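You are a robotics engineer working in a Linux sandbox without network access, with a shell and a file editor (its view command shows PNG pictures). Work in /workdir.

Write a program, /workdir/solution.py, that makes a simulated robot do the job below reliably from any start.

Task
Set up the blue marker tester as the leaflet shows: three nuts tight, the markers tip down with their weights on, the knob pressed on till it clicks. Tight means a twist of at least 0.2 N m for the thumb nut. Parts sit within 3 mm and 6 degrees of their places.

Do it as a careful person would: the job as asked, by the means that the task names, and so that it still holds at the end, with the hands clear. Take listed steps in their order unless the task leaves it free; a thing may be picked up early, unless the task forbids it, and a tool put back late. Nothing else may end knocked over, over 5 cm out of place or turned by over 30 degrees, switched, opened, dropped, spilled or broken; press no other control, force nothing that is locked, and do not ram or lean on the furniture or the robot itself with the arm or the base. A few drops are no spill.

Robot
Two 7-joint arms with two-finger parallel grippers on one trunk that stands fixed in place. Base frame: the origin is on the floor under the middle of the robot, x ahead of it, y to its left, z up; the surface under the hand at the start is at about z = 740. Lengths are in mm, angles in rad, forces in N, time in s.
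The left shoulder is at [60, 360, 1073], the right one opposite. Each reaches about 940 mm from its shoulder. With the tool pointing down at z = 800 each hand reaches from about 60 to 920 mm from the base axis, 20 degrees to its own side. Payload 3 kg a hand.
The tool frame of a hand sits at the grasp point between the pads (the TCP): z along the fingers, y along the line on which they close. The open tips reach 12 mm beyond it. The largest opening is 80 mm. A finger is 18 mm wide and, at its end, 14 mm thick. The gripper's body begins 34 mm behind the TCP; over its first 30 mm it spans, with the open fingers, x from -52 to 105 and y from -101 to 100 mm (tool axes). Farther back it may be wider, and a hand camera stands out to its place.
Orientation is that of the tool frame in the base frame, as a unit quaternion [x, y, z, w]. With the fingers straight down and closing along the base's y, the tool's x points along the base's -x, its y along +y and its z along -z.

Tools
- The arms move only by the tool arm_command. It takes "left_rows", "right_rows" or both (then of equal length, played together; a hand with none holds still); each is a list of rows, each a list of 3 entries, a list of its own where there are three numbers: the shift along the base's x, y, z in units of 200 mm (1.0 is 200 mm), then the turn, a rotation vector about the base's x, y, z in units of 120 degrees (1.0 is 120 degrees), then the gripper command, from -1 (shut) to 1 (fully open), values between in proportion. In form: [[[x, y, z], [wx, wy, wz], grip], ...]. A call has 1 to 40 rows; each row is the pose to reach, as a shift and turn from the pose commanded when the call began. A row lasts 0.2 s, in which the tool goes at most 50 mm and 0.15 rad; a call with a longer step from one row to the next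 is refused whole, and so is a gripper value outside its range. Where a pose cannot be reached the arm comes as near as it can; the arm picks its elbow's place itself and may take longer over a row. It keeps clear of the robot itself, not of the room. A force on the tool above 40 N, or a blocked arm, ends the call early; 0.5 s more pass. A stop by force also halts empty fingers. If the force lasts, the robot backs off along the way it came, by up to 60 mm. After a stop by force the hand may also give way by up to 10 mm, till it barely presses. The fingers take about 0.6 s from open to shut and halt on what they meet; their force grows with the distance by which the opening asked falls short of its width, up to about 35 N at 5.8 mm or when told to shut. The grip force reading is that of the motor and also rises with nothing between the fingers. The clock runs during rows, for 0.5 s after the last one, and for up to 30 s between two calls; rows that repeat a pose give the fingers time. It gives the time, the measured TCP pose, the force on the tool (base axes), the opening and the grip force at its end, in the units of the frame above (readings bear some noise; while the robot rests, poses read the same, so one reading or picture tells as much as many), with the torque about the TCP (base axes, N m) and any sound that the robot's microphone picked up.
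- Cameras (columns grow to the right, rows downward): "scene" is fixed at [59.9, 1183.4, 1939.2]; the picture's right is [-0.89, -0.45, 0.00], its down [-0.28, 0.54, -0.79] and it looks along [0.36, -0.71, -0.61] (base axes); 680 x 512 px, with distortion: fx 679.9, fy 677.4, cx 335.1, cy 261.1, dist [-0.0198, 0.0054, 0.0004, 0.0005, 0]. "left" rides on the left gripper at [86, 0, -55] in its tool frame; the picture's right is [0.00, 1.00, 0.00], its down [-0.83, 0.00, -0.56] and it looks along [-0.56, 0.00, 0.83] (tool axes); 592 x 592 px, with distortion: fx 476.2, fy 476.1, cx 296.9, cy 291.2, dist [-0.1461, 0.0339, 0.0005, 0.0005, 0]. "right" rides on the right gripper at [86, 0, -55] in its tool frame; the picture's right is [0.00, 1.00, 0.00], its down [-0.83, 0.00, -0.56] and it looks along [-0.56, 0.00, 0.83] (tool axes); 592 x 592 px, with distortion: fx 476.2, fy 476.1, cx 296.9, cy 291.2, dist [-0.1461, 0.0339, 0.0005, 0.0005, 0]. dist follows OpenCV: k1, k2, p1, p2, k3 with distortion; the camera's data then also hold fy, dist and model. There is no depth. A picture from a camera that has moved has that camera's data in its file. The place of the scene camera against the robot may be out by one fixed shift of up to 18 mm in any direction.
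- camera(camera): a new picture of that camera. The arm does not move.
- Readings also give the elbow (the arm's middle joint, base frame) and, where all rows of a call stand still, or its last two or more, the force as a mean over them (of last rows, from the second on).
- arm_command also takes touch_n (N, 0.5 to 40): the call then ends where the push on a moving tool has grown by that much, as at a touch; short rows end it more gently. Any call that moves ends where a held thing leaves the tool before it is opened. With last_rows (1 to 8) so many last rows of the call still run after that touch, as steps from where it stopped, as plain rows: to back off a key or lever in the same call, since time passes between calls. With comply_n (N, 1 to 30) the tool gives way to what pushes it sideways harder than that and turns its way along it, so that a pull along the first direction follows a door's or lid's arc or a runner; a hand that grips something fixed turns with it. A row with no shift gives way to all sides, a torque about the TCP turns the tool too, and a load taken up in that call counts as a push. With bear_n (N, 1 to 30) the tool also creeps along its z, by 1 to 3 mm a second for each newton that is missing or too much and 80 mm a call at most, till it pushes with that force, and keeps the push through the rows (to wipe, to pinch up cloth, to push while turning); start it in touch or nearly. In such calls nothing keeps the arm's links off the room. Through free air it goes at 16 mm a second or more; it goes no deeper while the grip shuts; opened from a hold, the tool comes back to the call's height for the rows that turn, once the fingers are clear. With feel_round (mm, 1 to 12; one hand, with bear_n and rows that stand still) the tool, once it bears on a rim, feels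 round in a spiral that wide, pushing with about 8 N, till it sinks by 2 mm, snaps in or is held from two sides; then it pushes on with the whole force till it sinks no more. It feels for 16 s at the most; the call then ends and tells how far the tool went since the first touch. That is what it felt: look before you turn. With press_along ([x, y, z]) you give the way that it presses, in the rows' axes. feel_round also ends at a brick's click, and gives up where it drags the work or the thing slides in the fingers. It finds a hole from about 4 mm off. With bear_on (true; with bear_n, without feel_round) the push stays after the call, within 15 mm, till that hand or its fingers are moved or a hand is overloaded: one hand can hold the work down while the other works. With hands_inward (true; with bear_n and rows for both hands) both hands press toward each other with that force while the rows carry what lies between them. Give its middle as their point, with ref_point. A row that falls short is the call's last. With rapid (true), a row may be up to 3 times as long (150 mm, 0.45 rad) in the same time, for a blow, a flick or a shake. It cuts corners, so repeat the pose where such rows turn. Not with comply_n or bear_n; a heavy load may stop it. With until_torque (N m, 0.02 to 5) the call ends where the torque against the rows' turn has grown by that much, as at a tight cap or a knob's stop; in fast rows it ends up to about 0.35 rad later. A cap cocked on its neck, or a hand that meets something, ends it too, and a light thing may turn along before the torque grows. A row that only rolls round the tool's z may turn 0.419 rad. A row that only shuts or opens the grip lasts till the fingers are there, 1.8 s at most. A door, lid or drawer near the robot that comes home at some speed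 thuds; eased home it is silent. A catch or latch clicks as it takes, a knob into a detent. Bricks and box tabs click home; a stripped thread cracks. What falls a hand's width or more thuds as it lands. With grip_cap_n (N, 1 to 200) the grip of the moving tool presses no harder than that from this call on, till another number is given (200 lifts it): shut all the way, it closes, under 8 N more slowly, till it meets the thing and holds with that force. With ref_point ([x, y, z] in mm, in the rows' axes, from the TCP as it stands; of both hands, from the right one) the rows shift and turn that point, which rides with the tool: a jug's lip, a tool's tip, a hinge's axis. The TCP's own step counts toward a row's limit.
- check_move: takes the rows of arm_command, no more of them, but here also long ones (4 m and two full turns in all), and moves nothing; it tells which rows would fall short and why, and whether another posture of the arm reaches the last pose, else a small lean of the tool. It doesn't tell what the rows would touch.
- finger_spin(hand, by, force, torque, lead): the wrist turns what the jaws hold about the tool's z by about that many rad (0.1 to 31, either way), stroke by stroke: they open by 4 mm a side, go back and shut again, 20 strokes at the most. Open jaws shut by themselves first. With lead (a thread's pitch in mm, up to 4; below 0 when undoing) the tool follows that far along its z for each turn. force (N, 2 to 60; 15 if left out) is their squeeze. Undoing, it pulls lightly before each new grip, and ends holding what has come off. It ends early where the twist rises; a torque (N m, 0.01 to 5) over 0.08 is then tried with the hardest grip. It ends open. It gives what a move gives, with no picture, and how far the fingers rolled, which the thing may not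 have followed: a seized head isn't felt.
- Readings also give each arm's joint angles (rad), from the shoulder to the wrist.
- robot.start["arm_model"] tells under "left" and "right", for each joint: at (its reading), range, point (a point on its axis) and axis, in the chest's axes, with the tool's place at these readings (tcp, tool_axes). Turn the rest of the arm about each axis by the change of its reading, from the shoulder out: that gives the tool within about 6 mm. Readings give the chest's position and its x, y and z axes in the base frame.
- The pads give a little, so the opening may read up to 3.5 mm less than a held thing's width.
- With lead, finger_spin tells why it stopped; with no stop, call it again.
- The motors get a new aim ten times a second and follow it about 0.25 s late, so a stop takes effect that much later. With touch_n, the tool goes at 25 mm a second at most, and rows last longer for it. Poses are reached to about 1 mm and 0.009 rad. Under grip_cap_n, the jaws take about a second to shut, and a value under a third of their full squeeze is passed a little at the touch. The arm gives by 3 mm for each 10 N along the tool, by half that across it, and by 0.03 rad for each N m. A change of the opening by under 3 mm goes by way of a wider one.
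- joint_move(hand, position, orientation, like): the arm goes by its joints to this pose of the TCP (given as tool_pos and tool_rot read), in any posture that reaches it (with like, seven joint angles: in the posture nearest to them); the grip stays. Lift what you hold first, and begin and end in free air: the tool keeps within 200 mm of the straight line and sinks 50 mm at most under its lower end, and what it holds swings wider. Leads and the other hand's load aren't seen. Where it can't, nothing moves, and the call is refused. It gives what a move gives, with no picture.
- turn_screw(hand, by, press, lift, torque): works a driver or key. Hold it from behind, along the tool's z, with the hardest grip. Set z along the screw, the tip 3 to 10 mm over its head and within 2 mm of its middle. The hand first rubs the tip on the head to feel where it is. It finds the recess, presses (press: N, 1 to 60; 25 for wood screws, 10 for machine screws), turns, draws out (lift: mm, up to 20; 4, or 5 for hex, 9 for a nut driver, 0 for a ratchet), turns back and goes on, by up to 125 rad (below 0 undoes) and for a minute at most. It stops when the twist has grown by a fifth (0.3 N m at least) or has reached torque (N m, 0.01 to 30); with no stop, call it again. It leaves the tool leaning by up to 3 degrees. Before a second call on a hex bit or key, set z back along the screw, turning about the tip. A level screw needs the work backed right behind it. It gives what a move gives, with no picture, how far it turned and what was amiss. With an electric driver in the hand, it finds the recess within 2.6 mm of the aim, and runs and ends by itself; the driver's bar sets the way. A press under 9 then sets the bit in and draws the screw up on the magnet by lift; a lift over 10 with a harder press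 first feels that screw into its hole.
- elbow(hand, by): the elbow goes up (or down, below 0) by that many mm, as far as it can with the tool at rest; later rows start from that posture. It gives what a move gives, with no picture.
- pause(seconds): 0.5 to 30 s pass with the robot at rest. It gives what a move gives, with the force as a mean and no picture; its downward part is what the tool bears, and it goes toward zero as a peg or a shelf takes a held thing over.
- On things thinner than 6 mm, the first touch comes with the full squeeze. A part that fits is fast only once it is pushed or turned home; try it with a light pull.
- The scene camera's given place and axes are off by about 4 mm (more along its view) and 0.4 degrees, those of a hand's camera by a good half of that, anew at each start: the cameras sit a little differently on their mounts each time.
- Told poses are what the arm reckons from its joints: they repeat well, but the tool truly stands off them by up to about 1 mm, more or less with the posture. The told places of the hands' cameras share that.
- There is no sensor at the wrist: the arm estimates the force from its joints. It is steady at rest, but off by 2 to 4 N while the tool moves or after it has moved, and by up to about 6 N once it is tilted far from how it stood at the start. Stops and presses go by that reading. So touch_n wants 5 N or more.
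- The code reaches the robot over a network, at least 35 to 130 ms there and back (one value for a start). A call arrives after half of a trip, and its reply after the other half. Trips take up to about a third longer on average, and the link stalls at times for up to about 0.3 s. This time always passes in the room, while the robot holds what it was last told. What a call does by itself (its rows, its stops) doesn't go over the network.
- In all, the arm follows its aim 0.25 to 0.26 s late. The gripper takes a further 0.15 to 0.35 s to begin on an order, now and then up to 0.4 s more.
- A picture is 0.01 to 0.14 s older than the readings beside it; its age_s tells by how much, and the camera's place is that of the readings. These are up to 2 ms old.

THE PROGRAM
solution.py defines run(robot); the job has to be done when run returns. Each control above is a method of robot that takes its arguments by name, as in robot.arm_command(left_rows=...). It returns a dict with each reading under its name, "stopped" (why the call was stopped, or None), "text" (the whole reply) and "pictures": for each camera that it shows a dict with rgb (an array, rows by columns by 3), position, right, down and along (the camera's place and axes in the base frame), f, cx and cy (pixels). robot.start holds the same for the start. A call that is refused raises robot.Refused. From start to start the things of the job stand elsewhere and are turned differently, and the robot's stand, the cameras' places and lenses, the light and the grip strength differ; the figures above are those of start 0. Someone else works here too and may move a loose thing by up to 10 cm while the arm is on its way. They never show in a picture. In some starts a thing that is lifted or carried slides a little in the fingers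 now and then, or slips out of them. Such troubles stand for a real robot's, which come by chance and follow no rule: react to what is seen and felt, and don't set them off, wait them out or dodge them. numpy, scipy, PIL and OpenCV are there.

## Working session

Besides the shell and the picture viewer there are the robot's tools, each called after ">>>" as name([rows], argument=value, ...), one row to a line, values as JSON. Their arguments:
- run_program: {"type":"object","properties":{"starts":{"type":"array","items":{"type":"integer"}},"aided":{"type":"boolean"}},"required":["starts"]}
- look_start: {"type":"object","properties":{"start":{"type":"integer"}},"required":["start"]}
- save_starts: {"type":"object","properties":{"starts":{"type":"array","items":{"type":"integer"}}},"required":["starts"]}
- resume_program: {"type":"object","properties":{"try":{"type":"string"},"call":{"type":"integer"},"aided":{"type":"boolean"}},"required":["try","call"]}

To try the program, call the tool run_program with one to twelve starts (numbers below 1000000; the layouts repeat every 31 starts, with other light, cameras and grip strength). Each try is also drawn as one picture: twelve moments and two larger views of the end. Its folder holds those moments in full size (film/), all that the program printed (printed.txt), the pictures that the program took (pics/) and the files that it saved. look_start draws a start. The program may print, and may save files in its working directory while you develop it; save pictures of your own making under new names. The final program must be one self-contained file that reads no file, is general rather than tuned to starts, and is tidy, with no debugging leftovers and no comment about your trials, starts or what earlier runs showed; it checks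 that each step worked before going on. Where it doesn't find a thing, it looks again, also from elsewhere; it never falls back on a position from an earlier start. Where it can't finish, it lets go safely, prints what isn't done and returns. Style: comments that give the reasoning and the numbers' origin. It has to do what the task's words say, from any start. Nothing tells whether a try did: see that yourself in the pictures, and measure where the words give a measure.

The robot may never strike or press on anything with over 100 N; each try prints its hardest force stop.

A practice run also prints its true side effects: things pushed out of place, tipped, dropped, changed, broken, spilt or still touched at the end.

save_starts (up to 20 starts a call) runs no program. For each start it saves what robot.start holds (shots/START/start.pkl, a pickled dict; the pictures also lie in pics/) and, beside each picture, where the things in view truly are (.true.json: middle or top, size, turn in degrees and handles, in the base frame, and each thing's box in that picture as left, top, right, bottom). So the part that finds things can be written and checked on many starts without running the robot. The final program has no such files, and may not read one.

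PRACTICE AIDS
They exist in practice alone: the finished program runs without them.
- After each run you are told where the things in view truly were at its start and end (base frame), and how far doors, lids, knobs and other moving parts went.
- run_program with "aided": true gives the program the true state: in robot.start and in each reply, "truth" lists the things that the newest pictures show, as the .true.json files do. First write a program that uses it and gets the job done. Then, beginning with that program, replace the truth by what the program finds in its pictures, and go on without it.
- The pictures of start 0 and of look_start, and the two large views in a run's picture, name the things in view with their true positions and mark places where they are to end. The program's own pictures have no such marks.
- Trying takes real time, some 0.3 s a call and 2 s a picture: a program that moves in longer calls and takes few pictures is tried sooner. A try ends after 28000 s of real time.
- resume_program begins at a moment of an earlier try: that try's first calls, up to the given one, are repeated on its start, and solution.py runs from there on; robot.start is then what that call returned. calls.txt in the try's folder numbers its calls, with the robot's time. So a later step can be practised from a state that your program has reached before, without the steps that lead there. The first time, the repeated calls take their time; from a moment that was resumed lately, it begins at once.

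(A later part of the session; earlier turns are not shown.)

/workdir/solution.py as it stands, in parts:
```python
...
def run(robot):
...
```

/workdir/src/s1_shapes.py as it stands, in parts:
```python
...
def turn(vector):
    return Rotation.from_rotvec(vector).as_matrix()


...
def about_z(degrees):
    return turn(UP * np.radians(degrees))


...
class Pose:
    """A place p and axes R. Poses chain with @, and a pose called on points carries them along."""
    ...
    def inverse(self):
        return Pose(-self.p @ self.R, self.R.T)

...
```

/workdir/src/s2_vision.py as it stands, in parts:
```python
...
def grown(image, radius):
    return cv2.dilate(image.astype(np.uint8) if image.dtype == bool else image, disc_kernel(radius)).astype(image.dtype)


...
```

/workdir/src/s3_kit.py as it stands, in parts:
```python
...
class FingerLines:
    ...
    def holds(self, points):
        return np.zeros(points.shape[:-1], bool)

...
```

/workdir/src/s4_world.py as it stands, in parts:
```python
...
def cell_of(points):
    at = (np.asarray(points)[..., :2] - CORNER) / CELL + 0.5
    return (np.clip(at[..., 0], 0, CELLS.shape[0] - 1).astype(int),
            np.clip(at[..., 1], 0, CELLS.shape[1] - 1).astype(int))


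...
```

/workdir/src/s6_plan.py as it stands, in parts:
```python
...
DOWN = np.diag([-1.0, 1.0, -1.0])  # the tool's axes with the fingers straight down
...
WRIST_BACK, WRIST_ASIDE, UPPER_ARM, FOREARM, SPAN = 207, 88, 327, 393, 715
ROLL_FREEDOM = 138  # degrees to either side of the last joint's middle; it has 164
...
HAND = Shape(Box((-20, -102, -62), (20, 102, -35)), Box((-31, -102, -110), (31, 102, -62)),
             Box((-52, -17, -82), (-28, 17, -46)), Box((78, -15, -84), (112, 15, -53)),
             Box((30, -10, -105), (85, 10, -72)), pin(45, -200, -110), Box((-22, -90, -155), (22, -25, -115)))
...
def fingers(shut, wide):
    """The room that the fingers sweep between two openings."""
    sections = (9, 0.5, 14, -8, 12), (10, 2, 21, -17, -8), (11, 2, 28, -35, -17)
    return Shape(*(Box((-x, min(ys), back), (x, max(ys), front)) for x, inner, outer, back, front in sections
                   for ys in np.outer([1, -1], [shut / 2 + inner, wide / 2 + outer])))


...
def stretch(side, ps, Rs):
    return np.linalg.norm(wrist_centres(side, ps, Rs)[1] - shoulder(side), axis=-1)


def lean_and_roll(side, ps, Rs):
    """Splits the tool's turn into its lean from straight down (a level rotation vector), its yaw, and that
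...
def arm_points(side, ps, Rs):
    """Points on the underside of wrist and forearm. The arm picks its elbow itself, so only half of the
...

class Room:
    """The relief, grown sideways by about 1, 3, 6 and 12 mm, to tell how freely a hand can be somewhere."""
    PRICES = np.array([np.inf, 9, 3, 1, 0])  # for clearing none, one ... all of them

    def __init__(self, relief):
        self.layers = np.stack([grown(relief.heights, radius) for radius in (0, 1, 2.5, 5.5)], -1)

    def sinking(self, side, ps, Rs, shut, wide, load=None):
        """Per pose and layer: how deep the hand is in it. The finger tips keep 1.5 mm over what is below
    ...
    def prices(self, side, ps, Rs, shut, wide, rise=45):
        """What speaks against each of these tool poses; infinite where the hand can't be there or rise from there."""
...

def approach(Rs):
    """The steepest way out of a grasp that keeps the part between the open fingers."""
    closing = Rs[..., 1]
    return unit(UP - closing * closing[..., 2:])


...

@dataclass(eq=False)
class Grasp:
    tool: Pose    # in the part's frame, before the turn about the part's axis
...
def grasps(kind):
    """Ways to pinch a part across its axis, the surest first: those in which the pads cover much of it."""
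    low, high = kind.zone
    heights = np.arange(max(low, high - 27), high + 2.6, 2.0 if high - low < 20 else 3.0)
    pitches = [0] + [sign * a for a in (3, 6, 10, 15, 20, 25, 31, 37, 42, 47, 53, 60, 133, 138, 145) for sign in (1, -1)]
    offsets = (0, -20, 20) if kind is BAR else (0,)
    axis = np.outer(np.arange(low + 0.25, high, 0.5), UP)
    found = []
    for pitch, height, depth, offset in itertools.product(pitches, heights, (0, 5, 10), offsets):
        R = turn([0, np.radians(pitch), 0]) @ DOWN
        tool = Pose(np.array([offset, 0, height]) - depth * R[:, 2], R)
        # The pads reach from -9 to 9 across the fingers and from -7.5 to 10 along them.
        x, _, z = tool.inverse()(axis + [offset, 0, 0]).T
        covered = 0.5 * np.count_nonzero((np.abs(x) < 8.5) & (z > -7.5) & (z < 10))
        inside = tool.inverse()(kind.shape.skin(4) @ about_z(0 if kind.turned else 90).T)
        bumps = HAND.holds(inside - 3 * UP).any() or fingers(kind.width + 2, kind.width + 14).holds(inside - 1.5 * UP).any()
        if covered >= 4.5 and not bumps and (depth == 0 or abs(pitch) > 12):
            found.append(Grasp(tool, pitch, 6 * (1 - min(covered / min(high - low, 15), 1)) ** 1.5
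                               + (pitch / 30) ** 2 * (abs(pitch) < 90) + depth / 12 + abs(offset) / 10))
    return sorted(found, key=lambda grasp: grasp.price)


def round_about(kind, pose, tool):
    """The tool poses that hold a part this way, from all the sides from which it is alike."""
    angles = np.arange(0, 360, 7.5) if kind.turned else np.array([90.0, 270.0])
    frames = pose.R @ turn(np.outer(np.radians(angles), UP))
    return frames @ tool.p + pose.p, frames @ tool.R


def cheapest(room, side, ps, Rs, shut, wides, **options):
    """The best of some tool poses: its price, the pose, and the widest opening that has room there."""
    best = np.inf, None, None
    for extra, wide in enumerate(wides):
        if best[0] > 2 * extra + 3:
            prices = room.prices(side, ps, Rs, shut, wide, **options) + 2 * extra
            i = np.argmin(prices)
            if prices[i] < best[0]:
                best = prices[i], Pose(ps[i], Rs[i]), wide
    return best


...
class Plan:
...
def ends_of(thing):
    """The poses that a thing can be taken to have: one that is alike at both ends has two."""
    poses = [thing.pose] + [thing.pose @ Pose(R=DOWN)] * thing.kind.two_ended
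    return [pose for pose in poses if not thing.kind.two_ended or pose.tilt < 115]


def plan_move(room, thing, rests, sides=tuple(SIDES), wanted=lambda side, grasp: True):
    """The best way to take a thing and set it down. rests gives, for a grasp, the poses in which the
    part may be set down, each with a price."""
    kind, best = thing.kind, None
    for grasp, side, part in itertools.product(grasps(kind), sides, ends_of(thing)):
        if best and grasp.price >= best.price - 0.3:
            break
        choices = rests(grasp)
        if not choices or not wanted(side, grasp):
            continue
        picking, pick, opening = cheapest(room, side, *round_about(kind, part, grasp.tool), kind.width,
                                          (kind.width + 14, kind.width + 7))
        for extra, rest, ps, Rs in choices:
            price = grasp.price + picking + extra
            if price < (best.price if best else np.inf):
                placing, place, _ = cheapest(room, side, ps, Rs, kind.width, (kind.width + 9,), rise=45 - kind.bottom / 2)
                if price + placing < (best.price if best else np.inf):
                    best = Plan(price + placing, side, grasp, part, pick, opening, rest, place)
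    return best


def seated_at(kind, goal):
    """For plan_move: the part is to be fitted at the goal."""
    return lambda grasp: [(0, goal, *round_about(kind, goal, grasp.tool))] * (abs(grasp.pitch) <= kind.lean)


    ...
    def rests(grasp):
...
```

```bash
cd /workdir; python - <<'E'
s=open('src/s6_plan.py').read()
a=s.index("class Room:"); b=s.index("def approach(")
s=s[:a]+'''def posture_prices(side, ps, Rs, rise=45):
    """What speaks against each of these tool poses; infinite where the arm can't be there or rise from there."""
    lean, _, roll = lean_and_roll(side, ps, Rs)
    lean, roll = np.degrees(np.linalg.norm(lean, axis=1)), np.degrees(np.abs(roll))
    span = np.maximum(stretch(side, ps, Rs), stretch(side, ps + rise * UP, Rs))
    price = (lean / 22) ** 2 + (roll / 110) ** 4 + (np.maximum(span - 700, 0) / 15) ** 2 + 6 * np.abs(Rs[:, 2, 1])
    return np.where((span < SPAN) & (roll < ROLL_FREEDOM) & (lean < 56), price, np.inf)


class Room:
    """The relief, grown sideways by about 1, 3, 6 and 12 mm, to tell how freely a hand can be somewhere."""
    PRICES = np.array([np.inf, 9, 3, 1, 0])  # for clearing none, one ... all of them

    def __init__(self, relief):
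        self.layers = np.stack([grown(relief.heights, radius) for radius in (0, 1, 2.5, 5.5)], -1)

    def sinking(self, side, ps, Rs, shut, wide, load=None, every=1):
        """Per pose and layer: how deep the hand is in it. The finger tips keep 1.5 mm over what is below
        them, the rest 4 mm."""
        groups = [(fingers(shut, wide).skin(4.6), 1.5), (HAND.skin(12), 4)] + ([] if load is None else [(load, 0)])
        clouds = [(points[::every] @ Rs.transpose(0, 2, 1) + ps[:, None], gap) for points, gap in groups]
        clouds.append((arm_points(side, ps, Rs)[:, ::every], 4))
        return np.max([(self.layers[cell_of(cloud)] - cloud[..., 2:]).max(1) + gap for cloud, gap in clouds], axis=0)

    def cheapest(self, side, ps, Rs, prices, shut, wides, bound):
        """The best of some priced tool poses once the room is counted in, if it is under the bound: its
        price, the pose, and the opening that has room there."""
        best = bound, None, None
        for extra, wide in zip((0, 3), wides):
            able = np.flatnonzero(prices + extra < best[0])
            if len(able):
                able = able[self.sinking(side, ps[able], Rs[able], shut, wide, every=17)[:, 0] <= 0]
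            for batch in np.array_split(able[np.argsort(prices[able])], len(able) // 6 + 1):
                if not len(batch) or prices[batch[0]] + extra >= best[0]:
                    break
                sinking = self.sinking(side, ps[batch], Rs[batch], shut, wide)
                if np.abs(Rs[batch, 2, 1]).max() > 0.05:
                    above = ps[batch] + 18 * approach(Rs[batch])
                    sinking = np.maximum(sinking, self.sinking(side, above, Rs[batch], shut, wide))
                total = prices[batch] + extra + self.PRICES[(sinking <= 0).sum(1)]
                i = np.argmin(total)
                if total[i] < best[0]:
                    best = total[i], Pose(ps[batch[i]], Rs[batch[i]]), wide
        return best


'''+s[b:]
a=s.index("    low, high = kind.zone"); b=s.index("def round_about(")
s=s[:a]+'''    low, high = kind.zone
    axis = np.outer(np.arange(low + 0.25, high, 0.5), UP)
    skin = kind.shape.skin(4) @ about_z(0 if kind.turned else 90).T
    pitches = [0] + [sign * a for a in (3, 6, 10, 15, 20, 25, 31, 37, 42, 47, 55, 133, 140) for sign in (1, -1)]
    found = []
    for pitch in pitches:
        R = turn([0, np.radians(pitch), 0]) @ DOWN
        # The finger tips' corners are 12 mm beyond the grasp point and 9 mm beside it.
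        tips = 12 * abs(R[2, 2]) + 9 * abs(R[2, 0]) + 1.8
        heights = max(low - 2.5 if kind is DISC else kind.bottom, high - 38) + tips + np.array([0, 2.5, 5, 9, 14, -4])
        # A part that lies on the table is gripped above its axis, so that the tips stay clear.
        asides = (0, -20, 20) if kind is BAR else (0, np.sign(pitch) * (17 - kind.width / 2))[:1 + (abs(pitch) > 28)]
        for height, aside in itertools.product(heights, asides):
            tool = Pose([aside, 0, height], R)
            # The pads reach from -9 to 9 across the fingers and from -7.5 to 10 along them.
            x, _, z = tool.inverse()(axis + [aside * (kind is BAR), 0, 0]).T
            covered = 0.5 * np.count_nonzero((np.abs(x) < 8.5) & (z > -7.5) & (z < 10))
            inside = tool.inverse()(skin)
            if covered >= 4.5 and not (HAND.holds(inside - 4 * UP).any() or
                                       fingers(kind.width + 2, kind.width + 14).holds(inside - 1.5 * UP).any()):
                found.append(Grasp(tool, pitch, 6 * (1 - min(covered / min(high - low, 15), 1)) ** 1.5
                                   + (pitch / 30) ** 2 * (abs(pitch) < 90) + abs(aside) / 10))
    return sorted(found, key=lambda grasp: grasp.price)


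'''+s[b:]
a=s.index("def cheapest(room"); b=s.index("@dataclass\nclass Plan")
s=s[:a]+s[b:]
a=s.index("    kind, best = thing.kind, None"); b=s.index("def seated_at(")
s=s[:a]+'''    kind, best, options = thing.kind, None, []
    for grasp, side, part in itertools.product(grasps(kind), sides, ends_of(thing)):
        ps, Rs = round_about(kind, part, grasp.tool)
        if Rs[:, 2, 2].min() > -0.55 or not wanted(side, grasp):
            continue
        picks = ps, Rs, posture_prices(side, ps, Rs)
        for extra, rest, ps, Rs in rests(grasp) if np.isfinite(picks[2].min()) else ():
            places = ps, Rs, posture_prices(side, ps, Rs, 45 - kind.bottom / 2)
            options.append((grasp.price + extra + picks[2].min() + places[2].min(), extra, side, grasp, part, picks, rest, places))
    for least, extra, side, grasp, part, picks, rest, places in sorted(options, key=lambda option: option[0]):
        bound = best.price - 0.2 if best else 99
        if least >= bound:
            break
        bound -= grasp.price + extra
        picking, pick, opening = room.cheapest(side, *picks, kind.width, kind.width + np.array([14, 7]), bound - places[2].min())
        if pick:
            placing, place, _ = room.cheapest(side, *places, kind.width, [kind.width + 9], bound - picking)
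            if place:
                best = Plan(grasp.price + extra + picking + placing, side, grasp, part, pick, opening, rest, place)
    return best


'''+s[b:]
open('src/s6_plan.py','w').write(s)
E
export OMP_NUM_THREADS=1; time python /tmp/h.py 0 1 2 3
```

```text
knob 148 [(0, np.float64(4.8), np.float64(0.0)), (0, np.float64(0.8), np.float64(0.0)), (133, np.float64(3.6), np.float64(0.0))] 0.0
ring 70 [(0, np.float64(4.8), np.float64(0.0)), (3, np.float64(5.3), np.float64(0.0)), (-3, np.float64(5.3), np.float64(0.0))] 0.0
disc 80 [(0, np.float64(9.8), np.float64(0.9)), (3, np.float64(10.3), np.float64(0.9)), (-3, np.float64(10.3), np.float64(0.9))] 0.1
nut 148 [(0, np.float64(6.3), np.float64(0.0)), (0, np.float64(2.3), np.float64(0.0)), (133, np.float64(5.1), np.float64(0.0))] 0.0
pillar 228 [(0, np.float64(10.8), 0.0), (0, np.float64(13.3), 0.0), (0, np.float64(15.8), 0.0)] 0.1
bar 108 [(0, np.float64(4.8), np.float64(0.0)), (3, np.float64(5.3), np.float64(0.0)), (-3, np.float64(5.3), np.float64(0.0))] 0.1
bush 235 [(0, np.float64(7.8), np.float64(0.0)), (133, np.float64(4.1), np.float64(0.0)), (133, np.float64(6.6), np.float64(0.0))] 0.0
marker 198 [(0, np.float64(40.8), 0.0), (0, np.float64(43.3), 0.0), (0, np.float64(45.8), 0.0)] 0.1
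weight 244 [(0, np.float64(-0.2), 0.0), (0, np.float64(2.3), 0.0), (0, np.float64(4.8), 0.0)] 0.1
1532 848 74
0: Rring:l-31/8 Rbush:l0/0 Rbush:r0/0 Rbush:l0/0 Rweight:l-10/2 9s
1: nut:r6/15 Rbush:r0/0 Rbush:r-3/1 Rbush:l-133/42 16s
2: Rbush:r0/0 Rbush:l0/0 Rbush:r0/0 10s
3: [X bar [ 567. -105.  745.] T0] Rnut:r-37/7 Rbush:l0/0 Rbush:l-42/12 [X bush [635. 219. 754.] T90] 13s
real	0m30.290s
user	0m48.184s
sys	0m0.400s
```

```bash
cd /workdir; python - <<'E'
s=open('src/s6_plan.py').read()
s=s.replace("""        heights = max(low - 2.5 if kind is DISC else kind.bottom, high - 38) + tips + np.array([0, 2.5, 5, 9, 14, -4])
""","""        heights = max(kind.bottom, high - 38) + tips + np.array([0, 2.5, 5, 9, 13, 16.2, -4]) + 4.7 * (kind is DISC)
""")
open('src/s6_plan.py','w').write(s)
E
export OMP_NUM_THREADS=1; time python /tmp/h.py | tail -31
```

```text
0: Rring:l-31/8 Rbush:l0/0 Rweight:l-10/2 6s
2: 7s
1: nut:r6/15 Rbush:l-133/42 15s
4: [X ring [939. 262. 745.] T180] [X bar [541.   7. 745.] T0] 9s
3: [X bar [ 567. -105.  745.] T0] Rnut:r-37/7 Rbush:l-42/12 [X bush [635. 219. 754.] T90] 13s
5: Rnut:l0/0 [X nut [870.  80. 747.] T0] [X bush [ 797. -188.  755.] T0] 14s
6: Rring:l-25/9 [X bar [598. -76. 745.] T0] [X nut [578. 157. 753.] T90] [X bush [555.  70. 754.] T90] Rweight:r37/6 17s
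7: [X bar [560. -90. 745.] T0] [X bush [795.  38. 755.] T0] 12s
8: [X bar [ 568. -126.  745.] T0] Rnut:l-3/1 [X bush [723.  38. 755.] T0] 15s
9: [X bar [560. -90. 745.] T0] Rbush:r-42/12 8s
11: Rring:l-15/13 [X bar [ 559. -190.  745.] T0] Rweight:l0/1 8s
10: Rbush:l0/0 Rweight:l-6/0 [X weight [ 502. -317.  753.] T90] 9s
12: Rbush:l133/39 [X weight [845.  75. 754.] T0] 11s
13: [X bar [ 560. -139.  745.] T0] [X bush [897. 116. 755.] T0] [X bush [707. -10. 760.] T40] 15s
14: [X bar [ 568. -204.  745.] T0] Rnut:l0/0 [X bush [874.  51. 755.] T0] Rweight:l140/54 13s
15: [X ring [803.  70. 748.] T13] 8s
17: [X bar [ 554. -257.  745.] T0] Rweight:l-31/14 14s
16: [X ring [839.  79. 745.] T0] [X bar [ 555. -179.  745.] T0] Rnut:l0/0 Rbush:l0/0 [X weight [ 799. -182.  754.] T0] [X weight [ 591. -181.  753.] T90] 18s
18: [X bar [603. -96. 745.] T0] Rweight:l-31/10 6s
19: [X bar [ 622. -197.  745.] T0] Rnut:l20/6 Rnut:r-42/10 Rweight:l-20/4 [X weight [847. -22. 754.] T0] 10s
20: Rring:r-31/14 [X bar [ 610. -140.  745.] T0] Rnut:l0/0 Rnut:l-6/1 Rbush:l0/1 Rweight:l-42/12 9s
22: pillar:r-31/10 [X bar [610. -89. 745.] T0] Rnut:l0/0 Rbush:r42/8 [X bush [859.  58. 755.] T180] Rweight:l133/40 9s
21: [X bar [ 559. -191.  745.] T0] Rnut:l-3/0 Rbush:l15/14 [X weight [ 800. -213.  753.] T90] 11s
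23: Rring:l-3/3 Rbush:l0/1 Rweight:l0/0 [X weight [ 850. -125.  754.] T0] 8s
24: [X bar [560. -89. 745.] T0] Rnut:l0/0 [X weight [510. 160. 753.] T90] 15s
25: Rring:l-3/2 [X bar [ 606. -252.  745.] T0] [X nut [897.  80. 748.] T0] Rbush:r-31/5 Rweight:l6/0 [X weight [ 863. -303.  753.] T89] 10s
27: [X bar [ 597. -115.  745.] T0] Rnut:l0/0 Rweight:l-31/5 6s
28: [X bar [493. -82. 745.] T0] Rbush:l-42/12 Rbush:l-31/15 10s
26: [X bar [ 555. -150.  745.] T0] Rnut:l47/9 [X bush [671.  37. 755.] T0] 19s
29: Rnut:l0/0 [X nut [888. 103. 747.] T0] Rbush:l0/0 8s
30: [X knob [ 771. -324.  749.] T0] [X ring [ 801. -123.  748.] T12] [X weight [539. -69. 753.] T90] 10s
real	2m53.016s
user	5m36.726s
sys	0m1.278s
```

```bash
cd /workdir; cat solution.py | head -70
```

```text
import numpy as np, time, pickle
from scipy.spatial.transform import Rotation as Rot
DOWN = np.array([[-1.,0,0],[0,1,0],[0,0,-1]])
def Rz(a): return Rot.from_euler('z',a,degrees=True).as_matrix()
def Ry(a): return Rot.from_euler('y',a,degrees=True).as_matrix()
def Rx(a): return Rot.from_euler('x',a,degrees=True).as_matrix()
CAM_P=np.array([86.,0,-55])
def ori(yaw=0,pitch=0): return Rz(yaw)@Ry(-pitch)@DOWN
def lookat(target,dist,pitch,yaw=0):
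    R=ori(yaw,pitch); al=R@np.array([-0.5613,0,0.8277])
    return np.array(target,float)-al*dist-R@CAM_P,R
def campose(c,pitch,yaw=0):
    R=ori(yaw,pitch); return np.array(c,float)-R@CAM_P,R
SHOTS=[]
class Arm:
    def __init__(s,robot,h):
        s.r=robot; s.h=h; s.last=robot.start; s.p,s.R=s.pose(); s.w=s.last[h+'_grip_width']; s.n=0
        if s.w<78 and s.last[h+'_finger_force']>3: s.w=0
    def pose(s):
        return np.array(s.last[s.h+'_tool_pos'],float), Rot.from_quat(s.last[s.h+'_tool_rot']).as_matrix()
    def say(s,tag):
        r=s.last;h=s.h
        extra=[l for l in r['text'].split('\n') if not l.startswith(('left_','right_','chest','time','right joints','left joints','truth','stopped in','stops so'))]
        print(f"{tag}: t{r['time']} p{r[h+'_tool_pos']} F{r[h+'_contact_force']} T{r[h+'_torque']} w{r[h+'_grip_width']} g{r[h+'_finger_force']} stop={(r['stopped'] or '')[:100]} {extra or ''}")
    def move(s,p=None,R=None,w=None,step=45,rstep=0.14,hold=0,tag=None,**k):
        if p is None: p=s.p
        if R is None: R=s.R
        if w is not None: s.w=w
        d=np.array(p,float)-s.p; rv=Rot.from_matrix(R@s.R.T).as_rotvec()
        n=int(max(1,np.ceil(np.linalg.norm(d)/step),np.ceil(np.linalg.norm(rv)/rstep)))
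        rows=[[list(map(float,d*i/n/200)),list(map(float,rv*i/n/np.radians(120))),s.w/40-1] for i in range(1,n+1)]
        rows+=[rows[-1]]*hold
        s.last=s.r.arm_command(**{s.h+'_rows':rows},**k)
        s.p,s.R=np.array(p,float),R
        if s.last['stopped'] or 'bear_n' in k or 'out of reach' in s.last['text']:
            s.p,s.R=s.pose(); tag=tag or 'STOP'
        if tag: s.say(tag)
        return s.last
    def up(s,dz,**k): return s.move(s.p+[0,0,dz],**k)
    def z(s,z,**k): return s.move([s.p[0],s.p[1],z],**k)
    def snap(s,tag):
        r=s.r.camera(camera=s.h)
        SHOTS.append(dict(tag=tag,hand=s.h,pic=r['pictures'][s.h],truth=r.get('truth'),state={k:v for k,v in s.last.items() if k not in('pictures','truth')}))
        pickle.dump(SHOTS,open('shots.pkl','wb'))
        return r
    def truth(s,name):
        print('   truth',[(t['name'],t['centre'],t['tilt'],t['yaw']) for t in SHOTS[-1]['truth'] if name in t['name']])
    def pick(s,p,R,w0,tag,hi=920):
        s.z(max(hi,s.p[2])); s.move([p[0],p[1],hi],R,w=w0); s.z(p[2]+60); s.snap(tag+'_pre'); s.z(p[2],step=20,hold=1)
        s.move(w=0,tag=tag+' grip'); s.z(hi,step=30); s.snap(tag+'_held')
def run(robot):
    a=Arm(robot,'right'); T=np.array([700,-190.])
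    yaw=lambda: np.degrees(np.arctan2(-a.pose()[1][1,0],-a.pose()[1][0,0]))
    a.move([742,-278,900],ori(60,0),w=36); a.z(872,step=10)
    for th in (0.3,0.4,0.5,0.6,0.7,0.9):
        a.move(w=36); a.move([742,-278,872],ori(60,0),rstep=0.41); a.move(w=0)
        a.move(R=ori(0,0),rstep=0.1,until_torque=th); print(th,f'{yaw():.1f}',a.last['right_torque'],a.last['text'][:0])
    a.snap('x'); a.truth('nut')
    a.move(w=36); a.move([742,-278,872],ori(60,0),rstep=0.41)
    r=robot.finger_spin(hand='right',by=1.5,force=30,torque=0.3,lead=1.25); a.last=r; a.p,a.R=a.pose(); a.w=36; a.say('spin'); print(r['stopped'])
    a.z(930); a.snap('x'); a.truth('nut')
    def pick(p,R,w0,tag,hi):
        a.z(max(hi,a.p[2])); a.move([p[0],p[1],hi],R,w=w0); a.z(p[2]+25); a.z(p[2],touch_n=10)
        a.move(w=0,tag=tag+' grip'); a.z(hi,step=30); a.snap(tag+'_held')
    def put(xy,z0,z1,tag,w,name,hi,R=None):
        a.move([xy[0],xy[1],a.p[2]],R); a.z(z0,hold=1); a.snap(tag+'_hover'); a.z(z1,touch_n=8,tag=tag+' in'); a.move(w=w,hold=1)
        if hi: a.z(hi,step=30); a.snap(tag+'_done'); a.truth(name)
    pick([509,-237,766],ori(0,0),44,'bush',930)
    put(T+[42,0],900,860,'bush',40,'bush',930,ori(90,0))
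    pick([770,-28,876],ori(20,12),32,'marker',1010)
```

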